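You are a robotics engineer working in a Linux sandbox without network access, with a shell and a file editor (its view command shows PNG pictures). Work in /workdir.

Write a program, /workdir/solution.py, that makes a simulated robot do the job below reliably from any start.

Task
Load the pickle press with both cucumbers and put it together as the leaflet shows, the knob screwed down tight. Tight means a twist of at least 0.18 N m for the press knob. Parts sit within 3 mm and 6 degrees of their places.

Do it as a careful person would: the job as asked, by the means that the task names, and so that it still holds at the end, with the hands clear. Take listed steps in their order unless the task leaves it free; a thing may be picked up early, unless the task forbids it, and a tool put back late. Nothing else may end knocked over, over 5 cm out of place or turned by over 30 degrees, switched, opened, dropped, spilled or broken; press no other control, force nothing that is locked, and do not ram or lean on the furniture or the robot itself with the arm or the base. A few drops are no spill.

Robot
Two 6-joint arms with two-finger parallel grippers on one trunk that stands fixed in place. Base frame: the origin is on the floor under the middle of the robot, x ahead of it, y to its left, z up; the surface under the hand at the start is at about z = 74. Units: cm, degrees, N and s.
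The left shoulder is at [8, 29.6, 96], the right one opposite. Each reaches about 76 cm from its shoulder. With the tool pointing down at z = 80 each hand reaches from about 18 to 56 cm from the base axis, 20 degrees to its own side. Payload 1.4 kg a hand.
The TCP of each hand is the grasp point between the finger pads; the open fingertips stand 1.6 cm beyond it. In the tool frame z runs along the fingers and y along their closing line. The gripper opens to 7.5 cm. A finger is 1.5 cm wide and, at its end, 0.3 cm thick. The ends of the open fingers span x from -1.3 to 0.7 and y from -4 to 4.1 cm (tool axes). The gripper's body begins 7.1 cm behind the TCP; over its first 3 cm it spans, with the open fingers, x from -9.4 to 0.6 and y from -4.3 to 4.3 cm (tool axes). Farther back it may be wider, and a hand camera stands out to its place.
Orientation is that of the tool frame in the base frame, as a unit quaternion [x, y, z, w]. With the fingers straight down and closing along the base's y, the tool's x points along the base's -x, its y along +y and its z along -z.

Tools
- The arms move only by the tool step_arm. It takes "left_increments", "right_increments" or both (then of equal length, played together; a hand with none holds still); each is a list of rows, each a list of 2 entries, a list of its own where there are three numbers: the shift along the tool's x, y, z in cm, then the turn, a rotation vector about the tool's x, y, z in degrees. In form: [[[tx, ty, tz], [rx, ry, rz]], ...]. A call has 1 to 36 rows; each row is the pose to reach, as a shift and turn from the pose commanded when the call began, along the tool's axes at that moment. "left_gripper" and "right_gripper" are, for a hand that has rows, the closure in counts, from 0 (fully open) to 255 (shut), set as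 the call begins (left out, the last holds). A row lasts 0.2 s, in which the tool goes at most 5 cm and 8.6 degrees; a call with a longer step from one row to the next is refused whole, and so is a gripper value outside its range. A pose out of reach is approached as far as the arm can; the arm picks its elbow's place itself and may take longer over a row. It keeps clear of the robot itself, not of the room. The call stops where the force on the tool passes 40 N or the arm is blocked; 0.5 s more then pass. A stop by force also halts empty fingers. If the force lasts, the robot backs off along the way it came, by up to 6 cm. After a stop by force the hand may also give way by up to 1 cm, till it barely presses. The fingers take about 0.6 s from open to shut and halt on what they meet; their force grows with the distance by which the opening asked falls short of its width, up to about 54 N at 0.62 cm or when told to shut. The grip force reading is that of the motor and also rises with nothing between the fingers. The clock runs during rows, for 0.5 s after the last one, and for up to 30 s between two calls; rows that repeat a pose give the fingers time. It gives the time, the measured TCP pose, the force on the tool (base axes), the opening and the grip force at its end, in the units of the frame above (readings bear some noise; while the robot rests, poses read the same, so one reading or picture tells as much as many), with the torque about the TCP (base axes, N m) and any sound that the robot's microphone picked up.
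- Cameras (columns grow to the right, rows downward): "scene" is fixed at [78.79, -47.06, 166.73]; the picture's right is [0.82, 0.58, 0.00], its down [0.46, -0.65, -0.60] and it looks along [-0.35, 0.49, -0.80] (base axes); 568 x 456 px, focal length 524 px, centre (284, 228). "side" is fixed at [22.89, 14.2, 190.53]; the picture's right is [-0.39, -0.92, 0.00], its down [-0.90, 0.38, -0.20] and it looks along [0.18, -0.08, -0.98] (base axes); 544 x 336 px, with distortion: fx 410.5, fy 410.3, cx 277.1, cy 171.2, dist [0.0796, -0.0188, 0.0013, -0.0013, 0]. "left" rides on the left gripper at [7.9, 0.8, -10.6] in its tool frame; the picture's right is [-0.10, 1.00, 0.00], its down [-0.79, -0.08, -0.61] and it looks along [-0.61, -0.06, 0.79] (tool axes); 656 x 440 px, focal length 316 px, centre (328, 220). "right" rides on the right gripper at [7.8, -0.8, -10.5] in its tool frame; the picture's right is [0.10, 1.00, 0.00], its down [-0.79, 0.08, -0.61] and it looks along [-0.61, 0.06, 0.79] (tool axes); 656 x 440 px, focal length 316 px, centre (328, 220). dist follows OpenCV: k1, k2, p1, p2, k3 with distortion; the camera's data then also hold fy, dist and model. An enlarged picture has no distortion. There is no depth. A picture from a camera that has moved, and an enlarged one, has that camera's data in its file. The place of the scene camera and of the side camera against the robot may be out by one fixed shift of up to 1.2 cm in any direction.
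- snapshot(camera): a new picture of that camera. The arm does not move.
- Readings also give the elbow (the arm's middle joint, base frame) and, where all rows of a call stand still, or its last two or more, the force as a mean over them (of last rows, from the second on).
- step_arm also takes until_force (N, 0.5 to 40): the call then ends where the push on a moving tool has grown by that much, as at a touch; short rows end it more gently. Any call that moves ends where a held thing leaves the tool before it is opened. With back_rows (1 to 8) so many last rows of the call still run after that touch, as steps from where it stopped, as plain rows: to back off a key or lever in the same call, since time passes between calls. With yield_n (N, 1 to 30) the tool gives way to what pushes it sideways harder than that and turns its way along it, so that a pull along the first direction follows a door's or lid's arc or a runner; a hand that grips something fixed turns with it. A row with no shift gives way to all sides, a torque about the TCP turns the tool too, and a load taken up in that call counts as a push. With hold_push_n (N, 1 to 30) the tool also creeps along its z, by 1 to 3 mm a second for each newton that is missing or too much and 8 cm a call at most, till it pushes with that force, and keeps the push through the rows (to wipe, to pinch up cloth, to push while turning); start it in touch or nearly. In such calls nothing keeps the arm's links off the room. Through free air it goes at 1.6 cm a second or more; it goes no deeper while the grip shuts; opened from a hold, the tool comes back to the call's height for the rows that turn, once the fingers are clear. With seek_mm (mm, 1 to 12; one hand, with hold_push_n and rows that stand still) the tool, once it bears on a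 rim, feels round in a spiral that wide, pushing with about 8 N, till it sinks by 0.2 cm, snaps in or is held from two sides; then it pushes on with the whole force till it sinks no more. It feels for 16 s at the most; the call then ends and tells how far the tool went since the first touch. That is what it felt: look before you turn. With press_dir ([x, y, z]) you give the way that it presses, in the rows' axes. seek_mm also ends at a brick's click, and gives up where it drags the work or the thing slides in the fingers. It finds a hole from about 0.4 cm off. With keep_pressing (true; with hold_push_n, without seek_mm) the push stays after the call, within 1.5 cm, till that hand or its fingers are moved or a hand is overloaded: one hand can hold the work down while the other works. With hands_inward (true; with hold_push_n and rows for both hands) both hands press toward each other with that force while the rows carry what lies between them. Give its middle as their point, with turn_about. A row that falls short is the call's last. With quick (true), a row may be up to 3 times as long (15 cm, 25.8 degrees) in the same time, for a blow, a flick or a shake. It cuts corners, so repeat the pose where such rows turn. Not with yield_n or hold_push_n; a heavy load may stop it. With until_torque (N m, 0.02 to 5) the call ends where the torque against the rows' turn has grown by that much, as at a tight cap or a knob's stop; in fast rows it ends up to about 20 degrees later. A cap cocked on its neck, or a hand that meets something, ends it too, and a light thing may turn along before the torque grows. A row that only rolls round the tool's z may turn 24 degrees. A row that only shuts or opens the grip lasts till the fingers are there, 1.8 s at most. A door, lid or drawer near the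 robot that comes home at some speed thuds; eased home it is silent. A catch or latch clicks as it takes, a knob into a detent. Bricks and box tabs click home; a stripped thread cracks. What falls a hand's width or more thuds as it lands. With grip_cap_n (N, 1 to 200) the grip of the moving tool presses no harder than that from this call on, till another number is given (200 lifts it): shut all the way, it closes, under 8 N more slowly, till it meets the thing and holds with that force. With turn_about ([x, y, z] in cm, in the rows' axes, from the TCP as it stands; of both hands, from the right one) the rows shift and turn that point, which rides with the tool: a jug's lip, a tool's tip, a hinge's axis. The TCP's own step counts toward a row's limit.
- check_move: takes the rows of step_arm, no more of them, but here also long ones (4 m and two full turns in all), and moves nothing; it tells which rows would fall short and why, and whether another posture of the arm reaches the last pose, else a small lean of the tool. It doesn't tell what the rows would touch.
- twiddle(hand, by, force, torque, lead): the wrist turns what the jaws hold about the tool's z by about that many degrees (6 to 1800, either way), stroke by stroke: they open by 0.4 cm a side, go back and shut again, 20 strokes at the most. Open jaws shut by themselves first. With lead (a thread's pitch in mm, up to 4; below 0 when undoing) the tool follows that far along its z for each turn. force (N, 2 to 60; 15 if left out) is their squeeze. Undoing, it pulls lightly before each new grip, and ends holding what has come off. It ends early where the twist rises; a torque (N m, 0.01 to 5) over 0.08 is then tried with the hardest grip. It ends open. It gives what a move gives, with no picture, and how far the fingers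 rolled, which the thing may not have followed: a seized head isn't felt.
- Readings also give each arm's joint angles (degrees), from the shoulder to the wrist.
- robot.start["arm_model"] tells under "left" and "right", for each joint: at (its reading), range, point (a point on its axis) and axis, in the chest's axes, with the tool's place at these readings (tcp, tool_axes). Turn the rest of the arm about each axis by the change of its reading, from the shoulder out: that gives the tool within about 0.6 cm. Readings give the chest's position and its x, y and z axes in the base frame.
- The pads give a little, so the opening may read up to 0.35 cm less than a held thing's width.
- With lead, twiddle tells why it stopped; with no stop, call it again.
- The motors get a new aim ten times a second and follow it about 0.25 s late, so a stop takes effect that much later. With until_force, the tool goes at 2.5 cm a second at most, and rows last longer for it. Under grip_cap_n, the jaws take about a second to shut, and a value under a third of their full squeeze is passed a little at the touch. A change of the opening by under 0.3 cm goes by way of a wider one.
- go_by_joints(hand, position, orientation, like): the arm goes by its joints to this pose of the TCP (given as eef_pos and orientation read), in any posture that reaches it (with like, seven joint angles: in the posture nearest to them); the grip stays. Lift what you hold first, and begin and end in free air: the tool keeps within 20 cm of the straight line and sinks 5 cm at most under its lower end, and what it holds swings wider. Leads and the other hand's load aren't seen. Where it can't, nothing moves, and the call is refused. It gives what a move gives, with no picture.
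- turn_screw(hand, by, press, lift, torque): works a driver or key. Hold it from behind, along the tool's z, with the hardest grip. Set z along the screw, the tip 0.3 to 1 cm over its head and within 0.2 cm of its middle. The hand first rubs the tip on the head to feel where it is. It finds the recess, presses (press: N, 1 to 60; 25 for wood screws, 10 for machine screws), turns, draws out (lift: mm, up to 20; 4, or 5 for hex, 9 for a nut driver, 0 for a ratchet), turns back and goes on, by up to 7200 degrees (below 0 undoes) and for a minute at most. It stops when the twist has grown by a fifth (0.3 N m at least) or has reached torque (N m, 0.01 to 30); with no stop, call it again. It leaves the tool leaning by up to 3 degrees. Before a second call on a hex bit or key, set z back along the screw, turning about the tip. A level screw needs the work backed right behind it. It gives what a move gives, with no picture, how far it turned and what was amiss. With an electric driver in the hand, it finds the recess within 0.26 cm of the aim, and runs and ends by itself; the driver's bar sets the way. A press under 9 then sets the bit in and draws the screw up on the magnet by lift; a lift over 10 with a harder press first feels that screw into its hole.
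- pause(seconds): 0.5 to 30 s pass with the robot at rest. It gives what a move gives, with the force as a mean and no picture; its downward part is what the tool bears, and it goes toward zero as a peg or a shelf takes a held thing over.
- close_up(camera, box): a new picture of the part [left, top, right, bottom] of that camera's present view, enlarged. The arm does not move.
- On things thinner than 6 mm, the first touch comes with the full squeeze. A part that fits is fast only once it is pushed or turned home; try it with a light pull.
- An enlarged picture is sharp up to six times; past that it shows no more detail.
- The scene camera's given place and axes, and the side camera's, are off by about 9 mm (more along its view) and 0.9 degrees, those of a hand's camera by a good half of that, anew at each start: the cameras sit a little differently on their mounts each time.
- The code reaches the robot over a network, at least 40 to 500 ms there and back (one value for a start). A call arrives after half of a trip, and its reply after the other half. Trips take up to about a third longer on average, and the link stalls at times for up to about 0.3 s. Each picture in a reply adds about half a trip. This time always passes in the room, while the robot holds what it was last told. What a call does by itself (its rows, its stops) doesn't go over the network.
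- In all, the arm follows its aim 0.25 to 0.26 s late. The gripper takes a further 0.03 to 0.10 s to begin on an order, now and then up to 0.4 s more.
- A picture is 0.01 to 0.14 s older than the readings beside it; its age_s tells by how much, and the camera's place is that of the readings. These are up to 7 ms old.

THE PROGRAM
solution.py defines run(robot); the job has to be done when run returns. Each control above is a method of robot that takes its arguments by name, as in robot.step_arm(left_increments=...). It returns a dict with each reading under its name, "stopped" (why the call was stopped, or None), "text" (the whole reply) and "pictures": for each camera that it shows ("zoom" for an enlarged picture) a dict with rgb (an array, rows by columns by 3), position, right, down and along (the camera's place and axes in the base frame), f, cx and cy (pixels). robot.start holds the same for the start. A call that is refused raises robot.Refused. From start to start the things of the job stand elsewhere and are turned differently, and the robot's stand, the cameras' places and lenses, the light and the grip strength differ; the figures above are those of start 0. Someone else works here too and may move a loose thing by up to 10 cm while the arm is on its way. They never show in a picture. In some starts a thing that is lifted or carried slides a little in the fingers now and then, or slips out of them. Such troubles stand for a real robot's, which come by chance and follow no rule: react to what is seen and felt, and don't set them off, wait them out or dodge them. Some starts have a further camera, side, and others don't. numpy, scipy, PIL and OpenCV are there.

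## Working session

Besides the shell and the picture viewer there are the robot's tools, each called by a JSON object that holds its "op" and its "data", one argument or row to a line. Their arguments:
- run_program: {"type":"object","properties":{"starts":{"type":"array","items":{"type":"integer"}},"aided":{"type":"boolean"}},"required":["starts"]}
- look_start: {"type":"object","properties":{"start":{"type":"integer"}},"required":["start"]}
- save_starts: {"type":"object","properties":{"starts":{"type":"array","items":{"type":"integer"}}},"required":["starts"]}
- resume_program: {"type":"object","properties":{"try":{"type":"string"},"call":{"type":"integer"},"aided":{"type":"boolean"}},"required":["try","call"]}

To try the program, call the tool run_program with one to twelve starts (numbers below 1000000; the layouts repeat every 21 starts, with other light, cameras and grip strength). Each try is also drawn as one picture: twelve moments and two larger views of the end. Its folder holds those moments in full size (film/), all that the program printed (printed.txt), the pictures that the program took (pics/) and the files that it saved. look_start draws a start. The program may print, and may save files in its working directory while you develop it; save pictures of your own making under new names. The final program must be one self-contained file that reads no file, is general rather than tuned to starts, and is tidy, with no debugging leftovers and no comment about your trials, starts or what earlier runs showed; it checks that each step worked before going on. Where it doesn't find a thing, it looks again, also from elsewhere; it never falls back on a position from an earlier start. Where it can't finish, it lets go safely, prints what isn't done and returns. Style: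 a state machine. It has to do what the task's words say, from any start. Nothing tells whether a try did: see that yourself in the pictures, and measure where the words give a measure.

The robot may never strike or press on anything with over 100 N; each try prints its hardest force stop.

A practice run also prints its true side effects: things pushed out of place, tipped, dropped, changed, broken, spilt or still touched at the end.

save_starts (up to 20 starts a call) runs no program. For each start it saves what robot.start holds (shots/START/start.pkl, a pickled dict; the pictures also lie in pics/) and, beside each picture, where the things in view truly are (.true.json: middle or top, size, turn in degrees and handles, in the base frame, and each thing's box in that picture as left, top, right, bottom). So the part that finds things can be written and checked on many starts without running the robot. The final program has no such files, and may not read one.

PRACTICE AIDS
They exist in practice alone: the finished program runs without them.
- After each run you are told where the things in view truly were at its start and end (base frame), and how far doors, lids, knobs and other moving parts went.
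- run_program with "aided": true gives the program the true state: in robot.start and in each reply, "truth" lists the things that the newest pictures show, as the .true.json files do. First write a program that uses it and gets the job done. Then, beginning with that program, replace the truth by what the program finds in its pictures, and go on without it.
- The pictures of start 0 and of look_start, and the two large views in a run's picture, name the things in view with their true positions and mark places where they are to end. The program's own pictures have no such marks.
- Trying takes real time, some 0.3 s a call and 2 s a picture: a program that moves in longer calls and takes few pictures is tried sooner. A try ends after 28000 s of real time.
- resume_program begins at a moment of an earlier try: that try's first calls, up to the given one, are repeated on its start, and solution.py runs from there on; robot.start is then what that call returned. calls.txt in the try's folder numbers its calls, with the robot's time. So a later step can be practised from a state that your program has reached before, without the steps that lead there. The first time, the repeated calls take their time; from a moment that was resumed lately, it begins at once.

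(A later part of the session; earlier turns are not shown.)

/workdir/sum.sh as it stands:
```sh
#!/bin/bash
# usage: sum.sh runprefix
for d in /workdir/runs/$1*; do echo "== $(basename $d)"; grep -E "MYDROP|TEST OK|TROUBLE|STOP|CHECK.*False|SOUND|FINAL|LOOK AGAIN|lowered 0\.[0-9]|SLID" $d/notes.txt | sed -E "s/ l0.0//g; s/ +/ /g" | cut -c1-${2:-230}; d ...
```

```bash
cd /workdir; ./sum.sh 036 170 | grep -v "was not found" | cut -c1-170
```

```text
== 036_start0
98 202s CHECK first cucumber False [ 0.16 0.11 -0. 0. 0. -0.13] ['[-18.8 -33.98 1.7 ] y172.0 t11', '[-0.16 -3.3 1.7 ] y-180.0 t11']
123 245s CHECK first cucumber False [ 0.27 -0.04 -0. 0. 0. -0.25] ['[-18.8 -33.98 1.7 ] y172.0 t11', '[-0.26 -3.2 1.7 ] y-180.0 t11']
221 427s MYDROP plate [1.1 2.8] ['[ -1. -16.99 0. ] y168.0 t5']
221 427s TROUBLE dropped on purpose
224 431s LOOK AGAIN plate [([35.8, 39.3, 76.2], -11.0, 5, 74.0)]
247 489s SLID [ 0.05 0.02 0.03 -1.7 -3.99 -0.14]
308 611s MYDROP sleeve [0.1 0. ] ['[-0.1 0. 5.7] y178.0 t0']
308 611s TROUBLE dropped on purpose
311 615s LOOK AGAIN sleeve [([35.2, 22.3, 81.1], -1.0, 0, 79.7)]
321 631s TEST OK
== 036_start1
40 108s STOP stopped in row 6 (left hand): the held thing left the tool; the commanded pose is now the measured one []
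42 110s TROUBLE it slipped out of the left hand
45 113s LOOK AGAIN tub [([52.9, 2.6, 79.0], 95.0, 0, 74.0)]
152 319s MYDROP second cucumber [-2.4 -2.5] ['[1.19 3.31 1.7 ] y-175.0 t40', '[-0.08 -3.21 1.7 ] y180.0 t11']
152 319s TROUBLE dropped on purpose
155 322s LOOK AGAIN second cucumber [([28.5, 0.9, 75.7], -80.0, 40, 73.9), ([35.1, 0.2, 75.7], -85.0, 11, 74.1)]
166 343s CHECK second cucumber False [-1.25 -0.18 -0. 0. 0. 4.84] ['[1.19 3.31 1.7 ] y-175.0 t40', '[-0.08 -3.21 1.7 ] y180.0 t11']
194 400s CHECK second cucumber False [-0.34 -0.44 -0.03 0. 0. -0.79] ['[0.41 3.58 1.7 ] y179.0 t34', '[ 0.02 -3.21 1.7 ] y180.0 t11']
329 652s lowered 0.3 [-0.23 0.12 6.93] y-179.9 l0.3 ['[0. 0. 6.9] y-0.0 t0'] [([31.9, 0.0, 79.0], 95.0, 0, 74.0)]
359 703s MYDROP knob [ 3.6 -1.8] ['[-3.34 2. 6.3 ] y-17.0 t0']
359 703s TROUBLE dropped on purpose
362 707s LOOK AGAIN knob [([30.2, -3.5, 81.9], 78.0, 0, 80.3)]
394 775s lowered 0.3 [-0.07 0.06 9.93] y104.0 l0.9 ['[ 0.33 0.27 10. ] y44.0 t1'] [([32.0, 0.0, 79.0], 95.0, 0, 74.0)]
563 1134s FINAL ['[0. 0. 8.5] y-84.0 t0'] ['[0. 0. 5.4] y0.0 t0'] ['[0. 0. 5.7] y149.0 t0'] ['[0. 0. 2.9] y179.0 t0'] ['[0.16 3.15 1.7 ] y-180.0 t34', '[-0.05 -3.24 1.7 ]
567 1137s TEST OK
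== 036_start10
103 224s STOP stopped in row 2 (left hand): the held thing left the tool; the commanded pose is now the measured one []
105 226s TROUBLE it slipped out of the left hand
110 234s LOOK AGAIN first cucumber [([53.9, 37.4, 75.7], -3.0, 11, 74.1), ([32.0, -8.0, 75.7], -90.0, 11, 74.1)]
120 255s CHECK first cucumber False [ 0.33 0.57 -0.02 0. 0. 0.68] ['[-45. 25.7 1.7] y87.0 t11', '[0.4 3.8 1.7] y0.0 t11']
129 282s STOP stopped in row 3 (right hand): the force on the tool passed its limit at 44 N (the readings are from after the stop); the commanded pose is now the measured
131 284s TROUBLE the right arm stopped short (stopped in row 3 (right hand): the force on the tool passed its limit at 44 N (the readings are from after the stop); the co
136 291s LOOK AGAIN first cucumber [([53.9, 37.4, 75.7], -3.0, 11, 74.1), ([32.0, -8.0, 75.7], -90.0, 11, 74.1)]
146 310s CHECK first cucumber False [ 0.33 0.6 -0.02 0. 0. 0.11] ['[-45. 25.7 1.7] y87.0 t11', '[0.4 3.8 1.7] y0.0 t11']
189 400s TROUBLE the fingers did not close on the second cucumber
194 408s LOOK AGAIN second cucumber [([53.9, 37.4, 75.7], -3.0, 11, 74.1), ([31.4, -7.6, 75.7], -91.0, 11, 74.1)]
211 442s STOP stopped in row 7 (left hand): the held thing left the tool; the commanded pose is now the measured one []
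213 444s TROUBLE it slipped out of the left hand
220 454s LOOK AGAIN second cucumber [([54.2, 37.5, 75.7], -2.0, 11, 74.1), ([31.4, -7.6, 75.7], -91.0, 11, 74.1)]
239 502s MYDROP second cucumber [-1.6 0.3] ['[-1.25 -2.92 1.7 ] y-1.0 t6', '[-0.06 3.2 1.7 ] y0.0 t11']
239 502s TROUBLE dropped on purpose
242 505s LOOK AGAIN second cucumber [([25.3, -6.3, 75.7], -92.0, 6, 74.3), ([31.4, -7.6, 75.7], -91.0, 11, 74.1)]
253 525s CHECK second cucumber False [-1.19 0.32 -0. 0. 0. -1.29] ['[-1.25 -2.92 1.7 ] y-1.0 t6', '[-0.06 3.2 1.7 ] y0.0 t11']
283 589s CHECK second cucumber False [-0.22 -0.01 -0. 0. 0. 0.29] ['[-0.14 -3.2 1.7 ] y1.0 t9', '[-0.06 3.2 1.7 ] y0.0 t11']
321 665s STOP stopped in row 9 (left hand): the held thing left the tool; the commanded pose is now the measured one []
323 667s TROUBLE it slipped out of the left hand
326 671s LOOK AGAIN plate [([52.8, 21.4, 75.8], -5.0, 0, 74.4)]
343 700s SLID [ 0.06 0. 0.55 0.08 -0.53 0.31]
393 797s lowered 0.3 [ 0.37 0.55 10.07] y153.0 l0.4 ['[ 0.49 0.61 10. ] y130.0 t0'] [([28.2, -7.6, 79.0], -91.0, 0, 74.0)]
404 820s lowered 0.3 [ 0.5 0.88 10.06] y153.1 l0.7 ['[ 0.58 0.91 10. ] y130.0 t0'] [([28.2, -7.6, 79.0], -91.0, 0, 74.0)]
415 844s lowered 0.3 [-0.05 1.14 10.07] y153.1 l1.1 ['[-0.02 1.1 10. ] y130.0 t1'] [([28.2, -7.6, 79.0], -91.0, 0, 74.0)]
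426 868s lowered 0.3 [-0.19 0.81 10.07] y153.1 l1.1 ['[-0.11 0.8 10. ] y130.0 t1'] [([28.2, -7.6, 79.0], -91.0, 0, 74.0)]
437 891s lowered 0.3 [ 0.07 0.58 10.08] y153.2 l1.3 ['[ 0.19 0.6 10. ] y130.0 t1'] [([28.2, -7.6, 79.0], -91.0, 0, 74.0)]
448 915s lowered 0.3 [ 0.55 0.57 10.08] y153.1 l0.6 ['[ 0.6 0.6 10. ] y129.0 t1'] [([28.2, -7.6, 79.0], -90.0, 0, 74.0)]
448 915s TROUBLE the sleeve does not go onto the post
467 946s lowered 0.3 [ 0.03 0.63 10.01] y153.4 l1.0 ['[ 0.1 0.5 10. ] y129.0 t1'] [([28.2, -7.6, 79.0], -90.0, 0, 74.0)]
478 969s lowered 0.3 [ 0.76 0.68 10.02] y153.4 l0.5 ['[ 0.8 0.6 10. ] y129.0 t1'] [([28.2, -7.6, 79.0], -90.0, 0, 74.0)]
489 992s lowered 0.3 [ 0.23 1.22 10. ] y153.5 l0.8 ['[ 0.2 1.1 10. ] y129.0 t0'] [([28.2, -7.6, 79.0], -90.0, 0, 74.0)]
500 1016s lowered 0.3 [-0.19 1.18 10.02] y153.7 l0.9 ['[-0.2 1.1 10. ] y129.0 t1'] [([28.2, -7.6, 79.0], -90.0, 0, 74.0)]
511 1039s lowered 0.3 [-0.57 0.89 10.01] y153.5 l0.9 ['[-0.6 0.9 10. ] y129.0 t0'] [([28.1, -7.6, 79.0], -90.0, 0, 74.0)]
522 1062s lowered 0.3 [-0.63 0.5 10.03] y153.5 l1.4 ['[-0.6 0.5 10. ] y129.0 t1'] [([28.1, -7.6, 79.0], -90.0, 0, 74.0)]
558 1122s STOP None ['right hand out of reach, approached as far as the arm can: row 1 (row 1: joint 4 at its end (1 is at the shoulder); short by 0.5 cm and 1.0 degrees)
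560 1124s TROUBLE the right arm stopped short (out of reach)
570 1146s SLID [ 0.02 -0. 0.01 -0.67 -0.39 -3.21]
579 1165s lowered 0.3 [-0.16 0.06 7.78] y179.3 l1.5 ['[ 0.2 -0.1 7.5] y179.0 t2'] [([28.1, -7.5, 79.0], -90.0, 0, 74.0)]
590 1188s lowered 0.3 [0.31 0.28 7.77] y-180.0 l1.3 ['[0.7 0. 7.5] y180.0 t2'] [([28.2, -7.5, 79.0], -90.0, 0, 74.0)]
598 1204s lowered 0.3 [0.16 0.41 7.75] y179.7 l0.7 ['[0.5 0.1 7.5] y180.0 t2'] [([28.2, -7.5, 79.0], -90.0, 0, 74.0)]
608 1225s lowered 0.3 [-0.28 0.43 6.77] y-179.9 l0.1 ['[0. 0.1 6.6] y180.0 t1'] [([28.2, -7.5, 79.0], -90.0, 0, 74.0)]
619 1237s TEST OK
== 036_start11
96 217s SOUND ['heard: thud']
98 220s MYDROP first cucumber [-0.6 0.4] ['[-35.66 23.07 1.7 ] y89.0 t11', '[-0.58 3.37 1.7 ] y0.0 t11']
98 220s TROUBLE dropped on purpose
101 224s LOOK AGAIN first cucumber [([57.0, 33.1, 75.7], -4.0, 11, 74.1), ([35.5, -0.9, 75.7], -93.0, 11, 74.2)]
111 244s CHECK first cucumber False [-0.56 0.26 -0.02 0. 0. 0.1 ] ['[-35.66 23.07 1.7 ] y89.0 t11', '[-0.58 3.37 1.7 ] y0.0 t11']
143 311s CHECK first cucumber False [-0.21 -0.02 -0.01 0. 0. -0.72] ['[-35.66 23.07 1.7 ] y89.0 t11', '[-0.17 3.2 1.7 ] y-1.0 t11']
298 602s MYDROP lid [ 0.5 -0.1] ['[0.1 0.01 5.4 ] y180.0 t0']
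298 602s TROUBLE dropped on purpose
301 606s LOOK AGAIN lid [([32.1, -1.4, 80.5], 87.0, 0, 79.4)]
311 630s TEST OK
== 036_start2
71 170s SOUND ['heard: thud']
73 173s MYDROP first cucumber [ 0.5 -0.4] ['[ 9.87 33.59 1.7 ] y-17.0 t11', '[0.29 2.69 1.7 ] y1.0 t11']
73 173s TROUBLE dropped on purpose
76 177s LOOK AGAIN first cucumber [([53.8, 53.6, 75.7], -13.0, 11, 74.1), ([46.4, 22.1, 75.7], 5.0, 11, 74.2)]
86 195s CHECK first cucumber False [ 0.37 -0.45 0.01 0. 0. 0.27] ['[ 9.87 33.59 1.7 ] y-17.0 t11', '[0.29 2.69 1.7 ] y1.0 t11']
126 275s SLID [ 0.07 -0. -0.01 0.04 2.14 0.15]
144 302s CHECK second cucumber False [-0.01 0.19 -0.03 0. 0. 0.08] ['[-0.01 -3.01 1.7 ] y0.0 t11', '[0.02 3.21 1.7 ] y1.0 t11']
176 358s CHECK second cucumber False [-0.21 -0.09 -0.06 0. 0. 0.02] ['[-0.23 -3.29 1.7 ] y0.0 t11', '[0.02 3.21 1.7 ] y1.0 t11']
315 625s SLID [-0. 0.03 -0. -1.58 0.22 -2.41]
368 732s MYDROP knob [-5.2 -1.5] ['[-5.3 -1.23 6.3 ] y10.0 t0']
368 732s TROUBLE dropped on purpose
371 736s LOOK AGAIN knob [([41.1, 17.8, 81.9], 14.0, 0, 80.3)]
542 1120s FINAL ['[0. 0. 8.5] y-66.0 t0'] ['[0.01 0.1 5.4 ] y1.0 t0'] ['[0. 0. 5.7] y118.0 t0'] ['[0.01 0.1 2.9 ] y0.0 t0'] ['[-0.07 -3.3 1.7 ] y0.0 t11', '[0.07 3.3 1.7 
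546 1123s TEST OK
== 036_start3
41 115s SLID [ 0.02 0.04 0.41 -0.14 -0.62 0.48]
92 229s SOUND ['heard: thud, thud']
94 232s MYDROP first cucumber [0.9 4.6] ['[-33.04 19.37 1.7 ] y96.0 t11', '[ -0.83 -35.67 -68.1 ] y84.0 t101']
94 232s TROUBLE dropped on purpose
97 236s LOOK AGAIN first cucumber [([55.0, 42.0, 75.7], -3.0, 11, 74.1), ([-4.4, 18.8, 5.9], -15.0, 101, 4.3)]
166 387s CHECK first cucumber False [ 0.13 0.23 0.01 0. 0. -1.35] ['[-33.04 19.37 1.7 ] y96.0 t11', '[ -0.83 -35.67 -68.1 ] y84.0 t101']
194 450s TROUBLE the second cucumber is not where it was
199 458s LOOK AGAIN second cucumber [([55.0, 42.0, 75.7], -3.0, 11, 74.1), ([-4.4, 18.8, 5.9], -15.0, 101, 4.3)]
246 544s LOOK AGAIN second cucumber [([55.0, 42.0, 75.7], -3.0, 11, 74.1), ([-4.4, 18.8, 5.9], -15.0, 101, 4.3)]
293 631s LOOK AGAIN second cucumber [([55.0, 42.0, 75.7], -3.0, 11, 74.1), ([-4.4, 18.8, 5.9], -15.0, 101, 4.3)]
340 719s LOOK AGAIN second cucumber [([55.0, 42.0, 75.7], -3.0, 11, 74.1), ([-4.4, 18.8, 5.9], -15.0, 101, 4.3)]
387 806s LOOK AGAIN second cucumber [([55.0, 42.0, 75.7], -3.0, 11, 74.1), ([-4.4, 18.8, 5.9], -15.0, 101, 4.3)]
434 892s LOOK AGAIN second cucumber [([55.0, 42.0, 75.7], -3.0, 11, 74.1), ([-4.4, 18.8, 5.9], -15.0, 101, 4.3)]
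481 980s LOOK AGAIN second cucumber [([55.0, 42.0, 75.7], -3.0, 11, 74.1), ([-4.4, 18.8, 5.9], -15.0, 101, 4.3)]
528 1066s LOOK AGAIN second cucumber [([55.0, 42.0, 75.7], -3.0, 11, 74.1), ([-4.4, 18.8, 5.9], -15.0, 101, 4.3)]
575 1153s LOOK AGAIN second cucumber [([55.0, 42.0, 75.7], -3.0, 11, 74.1), ([-4.4, 18.8, 5.9], -15.0, 101, 4.3)]
622 1239s LOOK AGAIN second cucumber [([55.0, 42.0, 75.7], -3.0, 11, 74.1), ([-4.4, 18.8, 5.9], -15.0, 101, 4.3)]
669 1326s LOOK AGAIN second cucumber [([55.0, 42.0, 75.7], -3.0, 11, 74.1), ([-4.4, 18.8, 5.9], -15.0, 101, 4.3)]
== 036_start4
113 288s CHECK first cucumber False [ 0.26 -0.06 0.02 0. 0. -0.03] ['[-27.78 26.48 1.7 ] y75.0 t11', '[0.28 3.09 1.7 ] y0.0 t11']
173 428s CHECK second cucumber False [ 0.26 -0.07 -0. 0. 0. 0.15] ['[ 0.3 -3.26 1.7 ] y1.0 t11', '[0.08 3.11 1.7 ] y0.0 t11']
215 530s MYDROP plate [-0.9 0.2] ['[-1.9 0.13 2.9 ] y1.0 t49']
215 530s TROUBLE dropped on purpose
218 536s LOOK AGAIN plate [([29.8, 10.6, 84.4], -82.0, 49, 76.9)]
271 684s LOOK AGAIN plate [([29.8, 10.6, 84.4], -82.0, 49, 76.9)]
324 836s LOOK AGAIN plate [([29.8, 10.6, 84.4], -82.0, 49, 76.9)]
377 981s LOOK AGAIN plate [([29.8, 10.6, 84.4], -82.0, 49, 76.9)]
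430 1130s LOOK AGAIN plate [([29.8, 10.6, 84.4], -82.0, 49, 76.9)]
483 1277s LOOK AGAIN plate [([29.8, 10.6, 84.4], -82.0, 49, 76.9)]
536 1421s LOOK AGAIN plate [([29.8, 10.6, 84.4], -82.0, 49, 76.9)]
589 1568s LOOK AGAIN plate [([29.8, 10.6, 84.4], -82.0, 49, 76.9)]
642 1714s LOOK AGAIN plate [([29.8, 10.6, 84.4], -82.0, 49, 76.9)]
695 1860s LOOK AGAIN plate [([29.8, 10.6, 84.4], -82.0, 49, 76.9)]
748 2008s LOOK AGAIN plate [([29.8, 10.6, 84.4], -82.0, 49, 76.9)]
801 2160s LOOK AGAIN plate [([29.8, 10.6, 84.4], -82.0, 49, 76.9)]
== 036_start5
107 223s SLID [ 0. -0.02 -0.13 -0.12 1.66 -0.15]
124 248s CHECK second cucumber False [-0.29 0.33 -0.03 0. 0. 0. ] ['[-0.2 -2.88 1.7 ] y0.0 t11', '[-0.12 3.19 1.7 ] y0.0 t11']
164 321s SLID [-0.04 -0.02 0.2 -0.17 -0.11 -2.7 ]
168 330s MYDROP plate [-0.3 -1.5] ['[ 0. -4.21 0.4 ] y-1.0 t62']
168 330s TROUBLE dropped on purpose
171 333s LOOK AGAIN plate [([41.4, 16.7, 80.3], 17.0, 62, 74.4)]
224 451s LOOK AGAIN plate [([41.4, 16.7, 80.3], 17.0, 62, 74.4)]
277 572s LOOK AGAIN plate [([41.4, 16.7, 80.3], 17.0, 62, 74.4)]
330 693s LOOK AGAIN plate [([41.4, 16.7, 80.3], 17.0, 62, 74.4)]
383 815s LOOK AGAIN plate [([41.4, 16.7, 80.3], 17.0, 62, 74.4)]
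436 932s LOOK AGAIN plate [([41.4, 16.7, 80.3], 17.0, 62, 74.4)]
489 1056s LOOK AGAIN plate [([41.4, 16.7, 80.3], 17.0, 62, 74.4)]
542 1176s LOOK AGAIN plate [([41.4, 16.7, 80.3], 17.0, 62, 74.4)]
595 1292s LOOK AGAIN plate [([41.4, 16.7, 80.3], 17.0, 62, 74.4)]
648 1409s LOOK AGAIN plate [([41.4, 16.7, 80.3], 17.0, 62, 74.4)]
701 1522s LOOK AGAIN plate [([41.4, 16.7, 80.3], 17.0, 62, 74.4)]
754 1641s LOOK AGAIN plate [([41.4, 16.7, 80.3], 17.0, 62, 74.4)]
== 036_start6
173 338s SOUND ['heard: thud']
175 341s MYDROP sleeve [-2.5 3.6] ['[-2.45 3.68 3.3 ] y176.0 t0']
175 341s TROUBLE dropped on purpose
178 344s LOOK AGAIN sleeve [([42.3, 23.8, 78.7], 180.0, 0, 77.3)]
228 423s SLID [ 0.1 -0.03 -0.05 -2.08 -0.02 -7.18]
232 432s MYDROP lid [-0.6 -0.3] ['[-0.09 0.11 5.4 ] y0.0 t0']
232 432s TROUBLE dropped on purpose
235 436s LOOK AGAIN lid [([44.8, 20.3, 80.5], 4.0, 0, 79.4)]
245 462s TEST OK
== 036_start7
98 215s MYDROP first cucumber [-2.4 1.5] ['[-0.87 3.15 1.7 ] y-4.0 t107', '[-49.27 29.54 1.7 ] y85.0 t11']
98 215s TROUBLE dropped on purpose
101 218s LOOK AGAIN first cucumber [([33.4, -11.0, 75.7], -86.0, 107, 74.1), ([52.8, 40.6, 75.7], 3.0, 11, 74.1)]
111 235s CHECK first cucumber False [-0.93 -0.06 -0.03 0. 0. -3.96] ['[-0.87 3.15 1.7 ] y-4.0 t107', '[-49.27 29.54 1.7 ] y85.0 t11']
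261 526s MYDROP lid [-5.4 -4.9] ['[ -7.13 -13.34 -5.4 ] y-169.0 t40']
261 526s TROUBLE dropped on purpose
264 530s LOOK AGAIN lid [([16.2, -7.1, 75.8], 109.0, 40, 68.6)]
318 634s LOOK AGAIN lid [([16.1, -7.2, 75.7], 109.0, 41, 68.2)]
333 670s SOUND ['heard: thud']
372 737s LOOK AGAIN lid [([21.2, -29.5, 1.1], 144.0, 0, 0.0)]
426 842s LOOK AGAIN lid [([21.2, -29.5, 1.1], 144.0, 0, 0.0)]
480 944s LOOK AGAIN lid [([21.2, -29.5, 1.1], 144.0, 0, 0.0)]
534 1049s LOOK AGAIN lid [([21.2, -29.5, 1.1], 144.0, 0, 0.0)]
544 1072s TROUBLE the lid is not where it was
547 1076s LOOK AGAIN lid [([21.2, -29.5, 1.1], 144.0, 0, 0.0)]
601 1176s LOOK AGAIN lid [([21.2, -29.5, 1.1], 144.0, 0, 0.0)]
655 1274s LOOK AGAIN lid [([21.2, -29.5, 1.1], 144.0, 0, 0.0)]
709 1373s LOOK AGAIN lid [([21.2, -29.5, 1.1], 144.0, 0, 0.0)]
719 1395s TROUBLE the lid is not where it was
722 1399s LOOK AGAIN lid [([21.2, -29.5, 1.1], 144.0, 0, 0.0)]
== 036_start8
75 174s MYDROP first cucumber [-6. -5.7] ['[ 8.39 -34.49 1.7 ] y-156.0 t11', '[1.24 2.89 1.7 ] y-180.0 t11']
75 174s TROUBLE dropped on purpose
78 178s LOOK AGAIN first cucumber [([45.6, 51.7, 75.7], 10.0, 11, 74.1), ([43.5, 13.7, 75.7], -14.0, 11, 74.2)]
160 336s CHECK first cucumber False [-0.17 0.12 0. 0. 0. -0.27] ['[ 8.39 -34.49 1.7 ] y-156.0 t11', '[ 0.19 -3.25 1.7 ] y-180.0 t11']
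293 586s MYDROP sleeve [-0.1 0.3] ['[-3.49 -2.93 3. ] y-145.0 t90']
293 586s TROUBLE dropped on purpose
296 590s LOOK AGAIN sleeve [([49.5, 18.2, 78.6], 21.0, 90, 77.0)]
323 640s LOOK AGAIN sleeve [([30.0, 2.1, 75.4], -39.0, 0, 74.0)]
358 694s TEST OK
== 036_start9
114 241s CHECK first cucumber False [ 0.02 -0.2 -0. 0. 0. 0.25] ['[-57.45 18.52 1.7 ] y88.0 t11', '[0.04 3.01 1.7 ] y0.0 t11']
157 334s MYDROP second cucumber [5.2 1.1] ['[ 0.78 -3.36 1.7 ] y4.0 t77', '[0.04 3.11 1.7 ] y-1.0 t11']
157 334s TROUBLE dropped on purpose
160 338s LOOK AGAIN second cucumber [([28.3, -0.6, 75.7], -89.0, 77, 74.1), ([34.8, -0.2, 75.7], -94.0, 11, 74.1)]
171 358s CHECK second cucumber False [ 0.83 -0.22 -0.01 0. 0. 3.79] ['[ 0.78 -3.36 1.7 ] y4.0 t77', '[0.04 3.11 1.7 ] y-1.0 t11']
200 416s CHECK second cucumber False [ 0.13 -0.2 -0.02 0. 0. 0.1 ] ['[ 0.08 -3.4 1.7 ] y0.0 t79', '[0.04 3.11 1.7 ] y-1.0 t11']
279 572s MYDROP sleeve [-0.3 0.1] ['[-6.05 -1.12 3.3 ] y16.0 t180']
279 572s TROUBLE dropped on purpose
282 576s LOOK AGAIN sleeve [([30.9, 6.1, 78.7], -77.0, 180, 77.3)]
321 640s TEST OK
```

```bash
cd /workdir && awk '$1>=120 && $1<=132' runs/036_start10/notes.txt | cut -c1-220; awk '$1>=124 && $1<=131' runs/036_start10/moves.txt | cut -c1-260; grep -n -E "^(12[6-9]|130) " runs/036_start10/calls.txt | cut -c1-200
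```

```text
120 255s   fit first cucumber [32.88 -7.58 75.68] y-89.4 l0.0 m0.89 v1.00 [0.07 0.06 0.1  0.3  0.3  0.5 ]
120 255s   sight first cucumber [32.88 -7.58 75.68] y-89.4 l0.0 truth [([53.9, 37.4, 75.7], -3.0, 11, 74.1), ([32.0, -8.0, 75.7], -90.0, 11, 74.1)]
120 255s   CHECK first cucumber False [ 0.33  0.57 -0.02  0.    0.    0.68] ['[-45.   25.7   1.7] y87.0 l0.0 t11', '[0.4 3.8 1.7] y0.0 l0.0 t11']
120 255s STATE choose_step first cucumber left
120 255s STATE approach first cucumber left
120 255s   plan right tilt 10 [ 1.9 -0.   1.3] []
124 276s   fit first cucumber [33.01 -7.55 75.69] y-89.8 l0.0 m1.00 v0.81 [0.02 0.09 0.1  0.3  0.3  0.19]
124 276s   sight first cucumber [33.01 -7.55 75.69] y-89.8 l0.0 truth [([53.9, 37.4, 75.7], -3.0, 11, 74.1), ([32.0, -8.0, 75.7], -90.0, 11, 74.1)]
127 280s   fit first cucumber [32.78 -8.15 75.68] y-89.9 l0.0 m0.98 v0.81 [0.02 0.09 0.1  0.3  0.3  0.19]
127 280s   sight first cucumber [32.78 -8.15 75.68] y-89.9 l0.0 truth [([53.9, 37.4, 75.7], -3.0, 11, 74.1), ([32.0, -8.0, 75.7], -90.0, 11, 74.1)]
127 280s STATE grasp first cucumber right
129 282s STOP stopped in row 3 (right hand): the force on the tool passed its limit at 44 N (the readings are from after the stop); the commanded pose is now the measured one []
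131 284s   regained True
131 284s TROUBLE the right arm stopped short (stopped in row 3 (right hand): the force on the tool passed its limit at 44 N (the readings are from after the stop); the commanded pose is now the measured one)
131 284s STATE recover first cucumber right
126 right 6 1 at [ 50.7  30.9 108.6  37.3  98.3 -38.3] step [ -1.68   8.52   2.72 -12.04  -0.51  -1.68] lead [-0.2   0.88  0.41 -0.27 -0.54 -0.57] off [ 1.52 -6.82 -2.52 11.54  0.59  1.48]
126:126 279.8 s step_arm
127:127 279.9 s close_up
128:128 281.3 s step_arm
129:129 282.4 s step_arm
130:130 283.4 s pause
```

```bash
cd /workdir && awk '$1>=360 && $1<=405' runs/036_start10/notes.txt | cut -c1-200; awk '$1>=378 && $1<=392' runs/036_start10/moves.txt | cut -c1-260; awk '$1>=550 && $1<=560' runs/036_start10/notes.txt | cut -c1-260;  awk '$1>=550 && $1<=565' runs/036_start10/moves.txt | cut -c1-260; sed -n 1,95p src/e_arm.py
```

```text
360 733s STATE check plate left
363 737s   fit tub [29.21 -7.22 74.09] y-90.0 l0.1 m0.89 v0.87 [0.02 0.01 0.02 0.11 0.15 0.1 ]
363 737s   sight tub [29.21 -7.22 74.09] y-90.0 l0.0 truth [([28.2, -7.6, 79.0], -91.0, 0, 74.0)]
364 737s   fit plate [29.18 -7.19 76.97] y-89.8 l0.2 m0.78 v0.95 [0.01 0.01 0.02 0.14 0.15 0.07]
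364 737s   sight plate [29.18 -7.19 76.97] y-89.8 l0.0 truth [([28.2, -7.5, 78.3], -90.0, 0, 76.9)]
364 737s   CHECK plate True [-0.03 -0.03 -0.05  0.    0.    0.2 ] ['[-0.1 -0.   2.9] y1.0 l0.0 t0']
364 737s STATE choose_step plate left
364 737s STATE approach sleeve left
364 737s   plan right tilt 0 [0.  0.  2.8] []
368 749s   fit sleeve [ 43.76 -41.12  74.02] y3.2 l0.2 m0.95 v1.00 [0.03 0.01 0.09 0.22 0.3  3.5 ]
368 749s   sight sleeve [ 43.76 -41.12  74.02] y3.2 l0.0 truth [([42.6, -41.6, 75.4], -21.0, 0, 74.0)]
370 752s   fit sleeve [ 43.84 -41.16  73.93] y2.7 l0.0 m1.00 v1.00 [0.04 0.01 0.11 0.44 0.49 4.98]
370 752s   sight sleeve [ 43.84 -41.16  73.93] y2.7 l0.0 truth [([42.6, -41.6, 75.4], -21.0, 0, 74.0)]
370 752s STATE grasp sleeve right
373 758s   grasp miss [ 0.03 -0.09  0.02]
374 761s   gripped 2.29 27.8
374 761s STATE lift sleeve right
377 766s   fit held sleeve [ 44.32 -41.36  87.56] y2.3 l0.8 m1.00 v0.58 [0.07 0.01 0.14 1.36 1.45 2.99]
377 766s   in hand [-0.01 -0.    0.02  0.05  0.01  0.01] truth [([43.1, -41.8, 88.9], -22.0, 1, 87.5)]
377 766s STATE deliver sleeve right
377 766s STATE mount sleeve right
379 771s   fit held sleeve [29.8  -7.43 87.72] y64.1 l0.3 m1.00 v0.55 [0.04 0.06 0.16 1.44 1.41 2.99]
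379 771s   in hand [-0.06 -0.01 -0.03  0.   -0.03 -0.  ] truth [([28.8, -7.7, 89.0], 40.0, 0, 87.6)]
380 771s   fit tub [29.18 -7.25 74.01] y-90.0 l0.3 m1.00 v0.70 [0.02 0.02 0.02 0.15 0.17 0.11]
380 771s   sight tub [29.18 -7.25 74.01] y-90.0 l0.0 truth [([28.2, -7.6, 79.0], -91.0, 0, 74.0)]
380 771s   RELATIVE sleeve old [ 0.21  0.59 13.63] y154.1 l0.3 new [ 0.18  0.63 13.71] y154.1 l0.3 ['[ 0.09  0.6  13.6 ] y131.0 l0.0 t0']
383 775s   fit held sleeve [29.32 -7.19 84.8 ] y63.8 l1.4 m1.00 v0.58 [0.04 0.06 0.14 1.43 1.39 2.99]
383 775s   in hand [-0.04 -0.03  0.01  0.01  0.02  0.02] truth [([28.3, -7.6, 86.1], 40.0, 1, 84.7)]
383 775s STATE enter sleeve right
383 775s    trim [-0.14 -0.06 -0.8  -0.02] [-0.3  -0.17  0.01]
384 778s    trim [-0.85 -0.02 -0.85  0.44] [ 0.66 -1.71 -0.48]
385 780s    trim [-0.75 -0.04 -0.87  0.13] [ 0.54 -1.41 -0.16]
386 782s    trim [-0.52  0.12 -1.05  0.52] [-0.15 -1.36 -0.57]
387 784s    trim [-0.69  0.09 -1.15  0.19] [ 0.1  -1.56 -0.25]
387 784s   over post [ 0.09  0.69 11.15] y153.5 l5.1 ['[ 0.19  0.6  10.9 ] y131.0 l0.0 t5'] [([28.2, -7.6, 79.0], -91.0, 0, 74.0)]
389 786s   fit held sleeve [29.73 -7.76 84.06] y63.2 l5.1 m1.00 v0.55 [0.04 0.07 0.16 1.43 1.41 2.99]
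389 786s   in hand [-0.04 -0.04 -0.    0.03  0.02  0.01] truth [([28.8, -8.2, 85.4], 39.0, 5, 83.9)]
390 788s   lowered 0 [ 0.43  0.58 10.09] y153.7 l0.4 ['[ 0.49  0.51 10.  ] y131.0 l0.0 t0'] [([28.2, -7.6, 79.0], -91.0, 0, 74.0)]
391 788s   fit held sleeve [29.68 -7.74 84.09] y63.7 l0.4 m1.00 v0.55 [0.05 0.06 0.16 1.44 1.41 2.99]
391 788s   in hand [-0.08 -0.07 -0.01  0.03  0.02  0.02] truth [([28.7, -8.1, 85.4], 40.0, 0, 84.0)]
393 797s   lowered 0.3 [ 0.37  0.55 10.07] y153.0 l0.4 ['[ 0.49  0.61 10.  ] y130.0 l0.0 t0'] [([28.2, -7.6, 79.0], -91.0, 0, 74.0)]
394 799s    trim [-0.35  0.04 -0.15  0.73] [ 0.34 -0.9  -0.78]
395 801s    trim [-0.43  0.24 -0.17  0.61] [ 0.17 -1.46 -0.69]
396 803s    trim [-0.69 -0.05 -0.41  0.58] [ 0.79 -1.33 -0.64]
397 805s    trim [-0.55  0.05 -0.5   0.42] [ 0.37 -1.24 -0.49]
398 807s    trim [-0.59 -0.08 -0.7   0.72] [ 0.49 -1.05 -0.78]
398 807s   over post [ 0.2  0.8 10.7] y153.0 l5.1 ['[ 0.28  0.91 10.5 ] y130.0 l0.0 t5'] [([28.2, -7.6, 79.0], -91.0, 0, 74.0)]
400 809s   fit held sleeve [30.04 -7.86 84.02] y62.5 l5.3 m1.00 v0.58 [0.03 0.06 0.14 1.43 1.39 2.99]
400 809s   in hand [-0.07 -0.05 -0.02  0.02  0.01  0.  ] truth [([29.2, -8.3, 85.4], 39.0, 5, 83.8)]
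401 812s   lowered 0 [ 0.55  0.89 10.08] y153.4 l0.7 ['[ 0.58  0.91 10.  ] y130.0 l0.0 t1'] [([28.2, -7.6, 79.0], -91.0, 0, 74.0)]
402 812s   fit held sleeve [30.01 -7.81 84.08] y63.4 l0.6 m1.00 v0.58 [0.04 0.06 0.14 1.43 1.39 2.99]
402 812s   in hand [-0.05 -0.02 -0.01 -0.02  0.02 -0.02] truth [([29.1, -8.2, 85.4], 39.0, 1, 84.0)]
404 820s   lowered 0.3 [ 0.5   0.88 10.06] y153.1 l0.7 ['[ 0.58  0.91 10.  ] y130.0 l0.0 t0'] [([28.2, -7.6, 79.0], -91.0, 0, 74.0)]
405 822s    trim [-0.57  0.56 -0.16  0.59] [-0.06 -2.44 -0.7 ]
378 right 20 1 at [44.  23.2 93.  67.  90.5  1.3] step [ 60.89 -19.53  29.22 -10.51  -0.32  -0.72] lead [ 0.38  0.26  1.49 -0.84 -0.51 -0.66] off [-1.05  0.98 -0.59 -0.3  -0.52 -1.38]
381 right 5 0 at [43.6 24.  96.5 61.9 90.2  0.6] step [ 0.6  -0.09  3.93 -4.81  0.18  0.79] lead [ 0.69 -1.32  1.61 -0.7   0.59  0.43] off [-0.66  0.05 -0.81 -0.09 -0.15 -0.75]
382 right 4 0 at [44.  24.1 99.  58.6 90.3  1.2] step [ 1.03  0.04  3.37 -3.24  0.3   1.31] lead [ 1.35 -1.32  2.41 -0.61  0.74  1.18] off [-0.12 -0.06  0.24 -0.04 -0.01 -0.11]
384 right 6 1 at [43.9 24.  99.4 58.3 90.3  1.1] step [ 0.   0.   0.  -0.3  0.   0. ] lead [ 0.12 -0.6   0.6  -0.7   0.04  0.04] off [-0.93  0.17 -0.49 -0.16 -0.17 -0.46]
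385 right 6 1 at [42.9 24.1 98.9 58.8 88.4  0.1] step [ 0.    0.    0.    0.66 -1.71 -0.48] lead [ 0.12 -0.6   0.6   0.29 -0.51 -0.35] off [-0.74  0.07 -0.08 -0.4  -0.17 -0.63]
386 right 6 1 at [42.2 24.2 98.8 58.9 86.8 -0.5] step [ 0.    0.    0.    0.54 -1.41  0.  ] lead [ 0.12 -0.6   0.6   0.47 -0.43  0.2 ] off [-0.78  0.04 -0.32  0.49 -0.1  -0.4 ]
387 right 6 1 at [41.4 24.2 98.5 59.4 85.3 -1.5] step [ 0.    0.    0.    0.   -1.36 -0.57] lead [ 0.12 -0.6   0.6  -0.19 -0.39 -0.07] off [-0.78  0.06 -0.28  0.07  0.05 -0.52]
388 right 6 0 at [40.6 27.1 98.2 59.5 85.4 -2. ] step [0.   2.81 0.   0.   0.   0.  ] lead [ 0.12  0.12  0.6  -0.19  0.1   0.33] off [-0.61 -0.2  -0.77  0.62  0.1  -0.1 ]
390 right 6 0 at [ 43.8  26.7 100.6  56.   90.4   1.2] step [ 3.78 -0.1   3.09 -4.14  4.85  3.29] lead [ 0.69 -1.32  1.61 -0.64  0.6   0.49] off [-0.86 -1.24 -1.61  2.46  0.12 -0.92]
392 right 25 0 at [44.1 26.2 99.9 57.1 90.5  1.3] step [ 1.1   0.86  0.72 -1.31 -0.04  0.97] lead [ 0.69  0.12  1.61 -0.64  0.6   0.17] off [-0.98 -0.74 -0.96  1.26  0.33 -0.18]
553 1114s   grasp miss [ 0.11  0.15 -0.24]
554 1116s   gripped 3.88 39.2
554 1116s STATE lift lid right
557 1121s   fit held lid [ 54.14 -19.    86.77] y1.0 l2.5 m0.93 v0.46 [0.12 0.06 0.03 0.89 0.27 0.2 ]
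557 1121s   in hand [-0.05 -0.02 -0.31 -0.37  0.75 -0.09] truth [([54.4, -19.4, 89.7], 0.0, 2, 88.2)]
557 1121s STATE deliver lid right
557 1121s STATE mount lid right
558 1122s STOP None ['right hand out of reach, approached as far as the arm can: row 1 (row 1: joint 4 at its end (1 is at the shoulder); short by 0.5 cm and 1.0 degrees)']
560 1124s   regained True
560 1124s TROUBLE the right arm stopped short (out of reach)
560 1124s STATE recover lid right
551 right 4 0 at [11.8 55.6 62.7 55.2 94.  21.8] step [ 0.25 -5.48  3.99  2.35  0.15 -0.22] lead [ 1.21 -1.6   1.84  0.1   0.7   0.41] off [ 0.34  2.8  -3.49  1.54 -0.04  0.12]
552 right 6 0 at [11.9 58.  62.7 52.8 94.1 21.6] step [-0.21 -0.37  3.49 -3.94  0.08 -0.28] lead [-0.01  0.4   1.84 -1.2   0.7   0.41] off [-0.1   1.73 -3.65  1.7   0.02  0.38]
553 right 3 0 at [11.5 59.6 62.5 51.4 94.1 21.6] step [-0.25 -0.16  3.42 -3.1   0.03 -0.43] lead [ 0.09  0.4   2.64 -2.    0.7   0.03] off [ 0.14  1.25 -2.09  0.93  0.07  0.33]
555 right 5 0 at [11.6 58.5 57.9 57.  94.4 21.9] step [-0.   -2.36 -2.49  4.85 -0.   -0.  ] lead [-0.01 -1.6  -0.64  0.1   0.7   0.41] off [-0.15  2.85 -3.83  1.33 -0.08  0.1 ]
556 right 7 1 at [11.6 58.8 31.7 83.  94.3 21.9] step [  0.12  -2.53 -22.41  24.6    0.03  -0.11] lead [ 1.21  0.4  -0.64  0.1   0.7   0.41] off [  0.36   7.77 -11.75   5.61   0.05   0.01]
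561 right 1 0 at [11.9 67.2 20.6 88.2 94.4 21.9] step [0. 0. 0. 0. 0. 0.] lead [ 0.6  -0.6   0.6  -0.6   0.18  0.51] off [ 0.12 -2.47  4.69 -3.03 -0.01  0.  ]
562 right 22 1 at [ 45.3  13.1 105.8  55.8  84.6 -33.1] step [ 33.28 -51.61  80.55 -29.3   -9.85 -55.05] lead [ 1.21  0.26  1.7  -1.11 -0.34  0.41] off [ 0.91 -0.01  1.42 -0.61  0.05  0.95]
565 left 20 1 at [ 12.4 -14.3 138.   18.2  54.4 -32.1] step [ 44.09 -11.79  32.03 -56.17 -33.37 -31.21] lead [ 0.31 -1.34  0.4  -0.48 -0.57 -0.34] off [-0.57 -0.5  -0.46  0.54 -0.15 -0.09]

# ---------------------------------------------------------------- the arms

JOINTS = [0, 1, 3, 4, 5, 6]
FULL_OPENING = 7.5
MAX_ROWS = 36
STIFFNESS = np.array([80.0, 80.0, 80.0, 10.0, 10.0, 10.0])    # N m to the radian
LEAST_TURN = np.array([0.08, 0.08, 0.25, 0.08, 0.08, 0.08])    # the elbow jumps when it breaks loose
BEAM_TOP = np.array([4.5, 0.0, 86.5])    # the middle of the top of the beam that carries the arms
BEAM_HALF_SIZE = np.array([12.5, 41.0])
FINGERS_DOWN = np.diag([-1.0, 1.0, -1.0])

# What may set the true tool apart from the readings, as mean and spread: joint offsets, sag
# under the arm's weight, backlash, the seat of the arm's base and that of the tool.
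ERROR_MEAN = np.r_[np.zeros(6), 0, 0.03, 0.06, 0.2, 0, 0, -0.12, 0, 0, -0.03, -0.08, -0.03, np.zeros(12)]
ERROR_SIGMA = np.r_[0.6, 0.9, 0.9, 2.4, 1.8, 1.8, 0.01, 0.06, 0.1, 0.15, 0.1, 0.01, np.full(6, 0.05),
                    0.6, 0.5, 0.6, 0.4, 0.9, 0.01, 0.08, 0.08, 0.08, 0.3, 0.3, 0.3]


class Trouble(Exception):
    """A step did not go as it should."""


def angle_about(axis, start, end):
    start, end = (v - axis * (axis @ v) for v in (start, end))
    return np.degrees(np.arctan2(np.linalg.det([axis, start, end]), start @ end))


def tool_axes(heading, tilt):
    """Fingers that close level and point down, swung forward by tilt toward the heading."""
    return rot_z(heading) @ rot([0, -tilt, 0]) @ FINGERS_DOWN


class Chain:
    """Kinematics of one arm: a base turn, three parallel pitches, a wrist swing and a roll."""

    def __init__(self, start, side):
        model = start["arm_model"][side]
        chest = pose(start["chest position"], np.array(start["chest axes"]).T)
        self.home = np.array(model["at"])[JOINTS]
        self.limits = np.array(model["range"])[JOINTS]
        self.points = apply(chest, np.array(model["point"])[JOINTS])
        self.axes = unit(np.array(model["axis"])[JOINTS] @ chest[:3, :3].T)
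        self.tool = pose(apply(chest, model["tcp"]), rot(rotvec(chest[:3, :3] @ np.array(model["tool_axes"]).T)))
        self.base = self.points[0]
        self.wrist = self.points[5] + self.axes[5] * (self.axes[5] @ (self.points[4] - self.points[5]))

    def links(self, joints):
        """Tool pose, and the joints' axes and points."""
        frame, axes, points = np.eye(4), [], []
        for axis, point, angle in zip(self.axes, self.points, joints - self.home):
            axes.append(frame[:3, :3] @ axis)
            points.append(apply(frame, point))
            turn = rot(axis * angle)
            frame = frame @ pose(point - turn @ point, turn)
        return frame @ self.tool, np.array(axes), np.array(points)

    def forward(self, joints):
        return self.links(joints)[0]

    def inverse(self, frame):
        """Joint angles for a tool pose; one that is too far off comes out with the elbow past its stop."""
        turn, pitch, _, _, swing, roll = self.axes
        _, shoulder, elbow, hand, _, _ = self.points
        motion = frame @ inv(self.tool)
        wrist = apply(motion, self.wrist)
        d1 = angle_about(turn, self.wrist - self.base, wrist - self.base)
        back = rot(-d1 * turn)
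        rest, wrist = back @ motion[:3, :3], self.base + back @ (wrist - self.base)
        sideways = np.arcsin(np.clip(pitch @ rest @ roll, -1, 1)) - np.arcsin(pitch @ roll)
        d5 = np.degrees(sideways) * np.sign(np.linalg.det([pitch, swing, roll]))
        swung = rot(d5 * swing)
        total = angle_about(pitch, swung @ roll, rest @ roll)
        pitched = rot(total * pitch)
        d6 = angle_about(roll, swing, (pitched @ swung).T @ rest @ swing)
        upper, lower = elbow - shoulder, hand - elbow
        reach = wrist - pitched @ (self.wrist - hand) - shoulder
        cosine = (reach @ reach - upper @ upper - lower @ lower) / (2 * norm(upper) * norm(lower))
        d3 = np.degrees(np.arccos(np.clip(cosine, -1, 1))) - angle_about(pitch, upper, lower)
        d2 = angle_about(pitch, upper + rot(d3 * pitch) @ lower, reach)
        joints = wrap(self.home + [d1, d2, d3, total - d2 - d3, d5, d6])
        joints[2] -= 100 * max(cosine - 1, 0)
        return joints

    def room(self, joints):
        """Degrees to the nearest joint stop, stretched elbow or shoulder folded back onto the trunk."""
        return min(np.min(joints - self.limits[:, 0]), np.min(self.limits[:, 1] - joints),
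                   0.75 * (joints[2] - 28), joints[1] + 25)


class Arm:
    """One arm with its gripper and camera.  Poses going in and out are true ones, not readings."""

    def __init__(self, link, side):
        self.link, self.side = link, side
```

```bash
cd /workdir && grep " right " runs/036_start10/moves.txt | awk '$1<=160' | sed -E 's/ +/ /g' | cut -c1-200; awk '$1>=100 && $1<=112' runs/036_start10/notes.txt | cut -c1-200; sed -n 120,134p runs/036_start10/calls.txt
```

```text
1 right 12 1 at [-30.8 -1.8 105.4 72.9 89.9 -0.9] step [-56.99 -10.16 19.61 -13.13 0.42 -26.75] lead [-0.25 -1.2 0.7 -0.6 0.62 -0.62] off [ 0.11 -0.29 -0.29 0.2 0.57 -0.25]
17 right 13 1 at [ 24.3 -9.4 102.7 72. 89.9 -0.6] step [55.2 -7.12 -2.67 -0.98 -0.57 0.6 ] lead [ 0.24 -1.07 -0.69 -0.69 -0.62 0.63] off [ 0.15 -0.24 -0.22 0.04 -0.69 0.29]
22 right 11 1 at [ 30.3 7.1 94.2 75.5 85.5 -37.9] step [ 5.67 16.76 -8.18 3.39 -3.83 -37.68] lead [ 0.18 1.23 -0.59 0.59 -0.31 -0.52] off [-0. 0.35 0.57 -0.19 0.31 0.26]
26 right 17 1 at [-14.4 -5.5 99.8 76.9 90.2 -0.8] step [-44.63 -13.08 5.18 1.36 4.59 37.18] lead [-0.31 -0.98 0.81 0.68 0.64 0.49] off [ 0.19 0.02 0.03 0.23 0.34 -0.04]
29 right 7 1 at [-31.2 -1. 105.2 76.1 91. 0.7] step [-17.05 4.51 5.33 -1.14 0.44 1.45] lead [-0.4 1.07 0.8 -0.71 0.49 0.5 ] off [-0.2 0.24 0.6 -0.46 0.13 0.12]
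52 right 19 1 at [50.4 18.3 86.8 67.9 90.8 2.9] step [ 82.08 18.87 -19.26 -7.69 -0.29 2.01] lead [ 0.18 0.96 -0.87 -0.5 -0.46 0.45] off [ 0.19 -0.18 0.28 -0.01 -0.55 0.4 ]
57 right 11 1 at [ 42.7 6.2 107.6 63.1 82.7 -49.7] step [ -7.97 -11.93 20.39 -4.7 -7.63 -53.02] lead [-0.32 -0.99 0.52 -0.5 -0.46 -0.67] off [ 0.01 0.07 -0.4 0.2 0.03 -0.01]
60 right 16 1 at [ 54.6 -13.4 119.3 59.8 100.5 30.7] step [ 11.91 -19.51 11.86 -3.61 17.65 80.5 ] lead [ 0.09 -1.02 0.7 -0.59 0.49 0.27] off [-0.51 -0.57 0.23 -0.26 -0.34 -0.41]
63 right 6 1 at [ 47.3 7.3 106.5 60.6 96. 34.1] step [ -6.83 21.44 -13.12 1.03 -4.16 3.83] lead [-0.3 1.07 -0.99 0.6 -0.46 0.45] off [-0.02 -0.03 0.59 0.05 0. -0.03]
65 right 16 1 at [-31.2 -1. 105.2 76. 90.9 0.7] step [-78.54 -8.31 -1.95 15.44 -5.12 -33.42] lead [-0.29 -0.77 -1.26 0.58 -0.46 -0.64] off [-0.07 0.19 -0.55 0.24 0.01 -0.33]
80 right 14 1 at [ 54.7 -13.3 119.3 59.4 100.3 30.6] step [ 86.13 -12.36 14.99 -16.89 9.54 30.17] lead [ 0.33 -0.85 0.59 -0.48 0.64 0.49] off [ 0.04 -0.22 -0.34 0.21 0.09 0.12]
82 right 14 1 at [-31.1 -1.1 105.3 76. 91. 0.5] step [-85.91 12.44 -13.73 16.29 -9.49 -30.16] lead [-0.26 1.08 -0.99 0.46 -0.47 -0.5 ] off [-0.17 0.18 0.24 0.05 0.1 -0.44]
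123 right 27 1 at [ 52. 22.1 104.6 50.2 98.3 -37.2] step [ 83.38 22.83 -0.49 -25.89 7.22 -37.31] lead [ 0.32 1. 0.73 -0.58 0.59 -0.3 ] off [ 0.38 0.27 1.2 -0.72 0.41 0.61]
126 right 6 1 at [ 50.7 30.9 108.6 37.3 98.3 -38.3] step [ -1.68 8.52 2.72 -12.04 -0.51 -1.68] lead [-0.2 0.88 0.41 -0.27 -0.54 -0.57] off [ 1.52 -6.82 -2.52 11.54 0.59 1.48]
132 right 1 0 at [ 52.3 22.9 106.1 49. 99. -37.2] step [0. 0. 0. 0. 0. 0.] lead [-0.2 0.23 -0.19 -0.07 -0.21 -0.25] off [0. 0. 0. 0. 0. 0.]
134 right 5 0 at [ 52.9 19.9 103.2 55. 99.1 -36.6] step [ 0.61 -2.99 -2.94 6. 0.05 0.61] lead [ 0.11 -0.74 -1.1 0.44 -0.21 0.39] off [-0.1 0.5 -0.25 0. -0.16 -0.21]
135 right 2 1 at [ 53.1 18.5 99.7 59.8 99. -36.5] step [ 0.25 -1.9 -3.17 4.81 0.1 0.26] lead [ 0.11 -0.74 -1.1 0.44 0.38 0.39] off [-0.23 0.57 -0.58 0.17 -0.05 0.12]
138 right 18 1 at [41.7 16.5 86.8 79.5 90.5 39.4] step [-11.12 -2.49 -12.37 19.52 -8.42 75.81] lead [-0.51 -1. -0.84 0.36 -0.8 0.39] off [-0.1 0.07 0.13 -0.13 -0.34 0.09]
141 right 14 1 at [ 37.4 -14. 121.5 57.7 81.7 -23.2] step [ -4.2 -30.64 34.58 -21.71 -8.43 -62.66] lead [-0.47 -1.03 0.75 -0.59 -0.65 -0.89] off [-0.34 0.05 -0.3 -0.05 -0.24 -0.43]
144 right 14 1 at [40.3 19.5 93.8 69.5 90.5 38.2] step [ 3.2 33.66 -27.55 11.83 8.93 61.84] lead [ 0.14 1.16 -0.88 0.42 0.41 0.37] off [-0.2 0.16 0.03 0.17 -0.12 -0.07]
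148 right 22 1 at [ 50.5 18.5 109.1 45.3 95.1 -38.7] step [ 10.44 -1.28 15.46 -24.41 4.69 -76.76] lead [ 0.23 1.09 0.89 -0.57 0.46 -0.7 ] off [ 0.03 0.19 0.44 -0.1 0.03 -0.35]
151 right 6 1 at [ 49.4 28.2 112.3 32.3 94.9 -39.8] step [ -1.07 9.56 2.49 -12.73 -0.23 -0.74] lead [-0.31 1. 0.69 -0.53 -0.54 -0.54] off [ 0.27 0.55 -0.4 0.31 -0.07 0.24]
154 right 6 0 at [ 49.1 31.6 112.3 28.8 94.7 -39.9] step [-0.59 2.79 0.44 -3.74 -0.07 -0.29] lead [-0.43 0.75 0.87 -0.67 -0.54 -0.65] off [-0.04 -0.29 0.24 0.03 0.09 -0.22]
155 right 3 0 at [ 48.9 33.7 112.3 26.8 94.7 -40. ] step [-0.12 2.34 -0.26 -2.05 -0.1 0.08] lead [-0.38 1.05 -0.9 -0.7 -0.63 -0.65] off [-0.01 0.1 -0.26 0.17 -0.23 0.03]
158 right 6 0 at [ 48.8 31.8 112.3 26.6 94.5 -40.3] step [ 0. -1.86 0. 0. 0. 0. ] lead [-0.43 -1.1 -0.9 -0.67 -0.54 -0.65] off [-0.21 0.63 -0.32 -0.18 -0.48 -0.14]
159 right 6 1 at [ 48.6 32.4 112. 27.7 91.5 -39.9] step [ 0. 0. 0. 1.29 -2.47 0.55] lead [-0.11 -0.17 -0.02 0.34 -0.54 0.4 ] off [ 0.02 0.06 0. 0.02 -0.43 -0.14]
160 right 6 1 at [ 48.6 32.5 112. 27.7 91.6 -40. ] step [0. 0. 0. 0. 0.47 0. ] lead [-0.11 -0.17 -0.02 -0.17 0.47 -0.09] off [-0.04 0.02 -0.03 -0.03 -0.15 -0.01]
100 218s   fit tub [29.35 -7.14 74.02] y-89.9 l0.2 m0.92 v0.57 [0.01 0.03 0.02 0.13 0.1  0.12]
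100 218s   sight tub [29.35 -7.14 74.02] y-89.9 l0.0 truth [([28.2, -7.6, 79.0], -91.0, 0, 74.0)]
100 218s STATE bed first cucumber left
102 224s    trim [-0.22  0.42 -1.16 -0.39] [ 0.01 -0.1  -0.37]
103 224s STOP stopped in row 2 (left hand): the held thing left the tool; the commanded pose is now the measured one []
105 226s   regained True
105 226s TROUBLE it slipped out of the left hand
105 226s STATE recover first cucumber left
110 234s STATE look_again first cucumber left
110 234s LOOK AGAIN first cucumber [([53.9, 37.4, 75.7], -3.0, 11, 74.1), ([32.0, -8.0, 75.7], -90.0, 11, 74.1)]
120 255.0 s close_up
121 268.5 s step_arm
122 269.3 s step_arm
123 275.8 s step_arm
124 275.9 s close_up
125 277.6 s step_arm
126 279.8 s step_arm
127 279.9 s close_up
128 281.3 s step_arm
129 282.4 s step_arm
130 283.4 s pause
131 284.2 s go_by_joints
132 285.0 s step_arm
133 286.2 s step_arm
134 288.2 s step_arm
```

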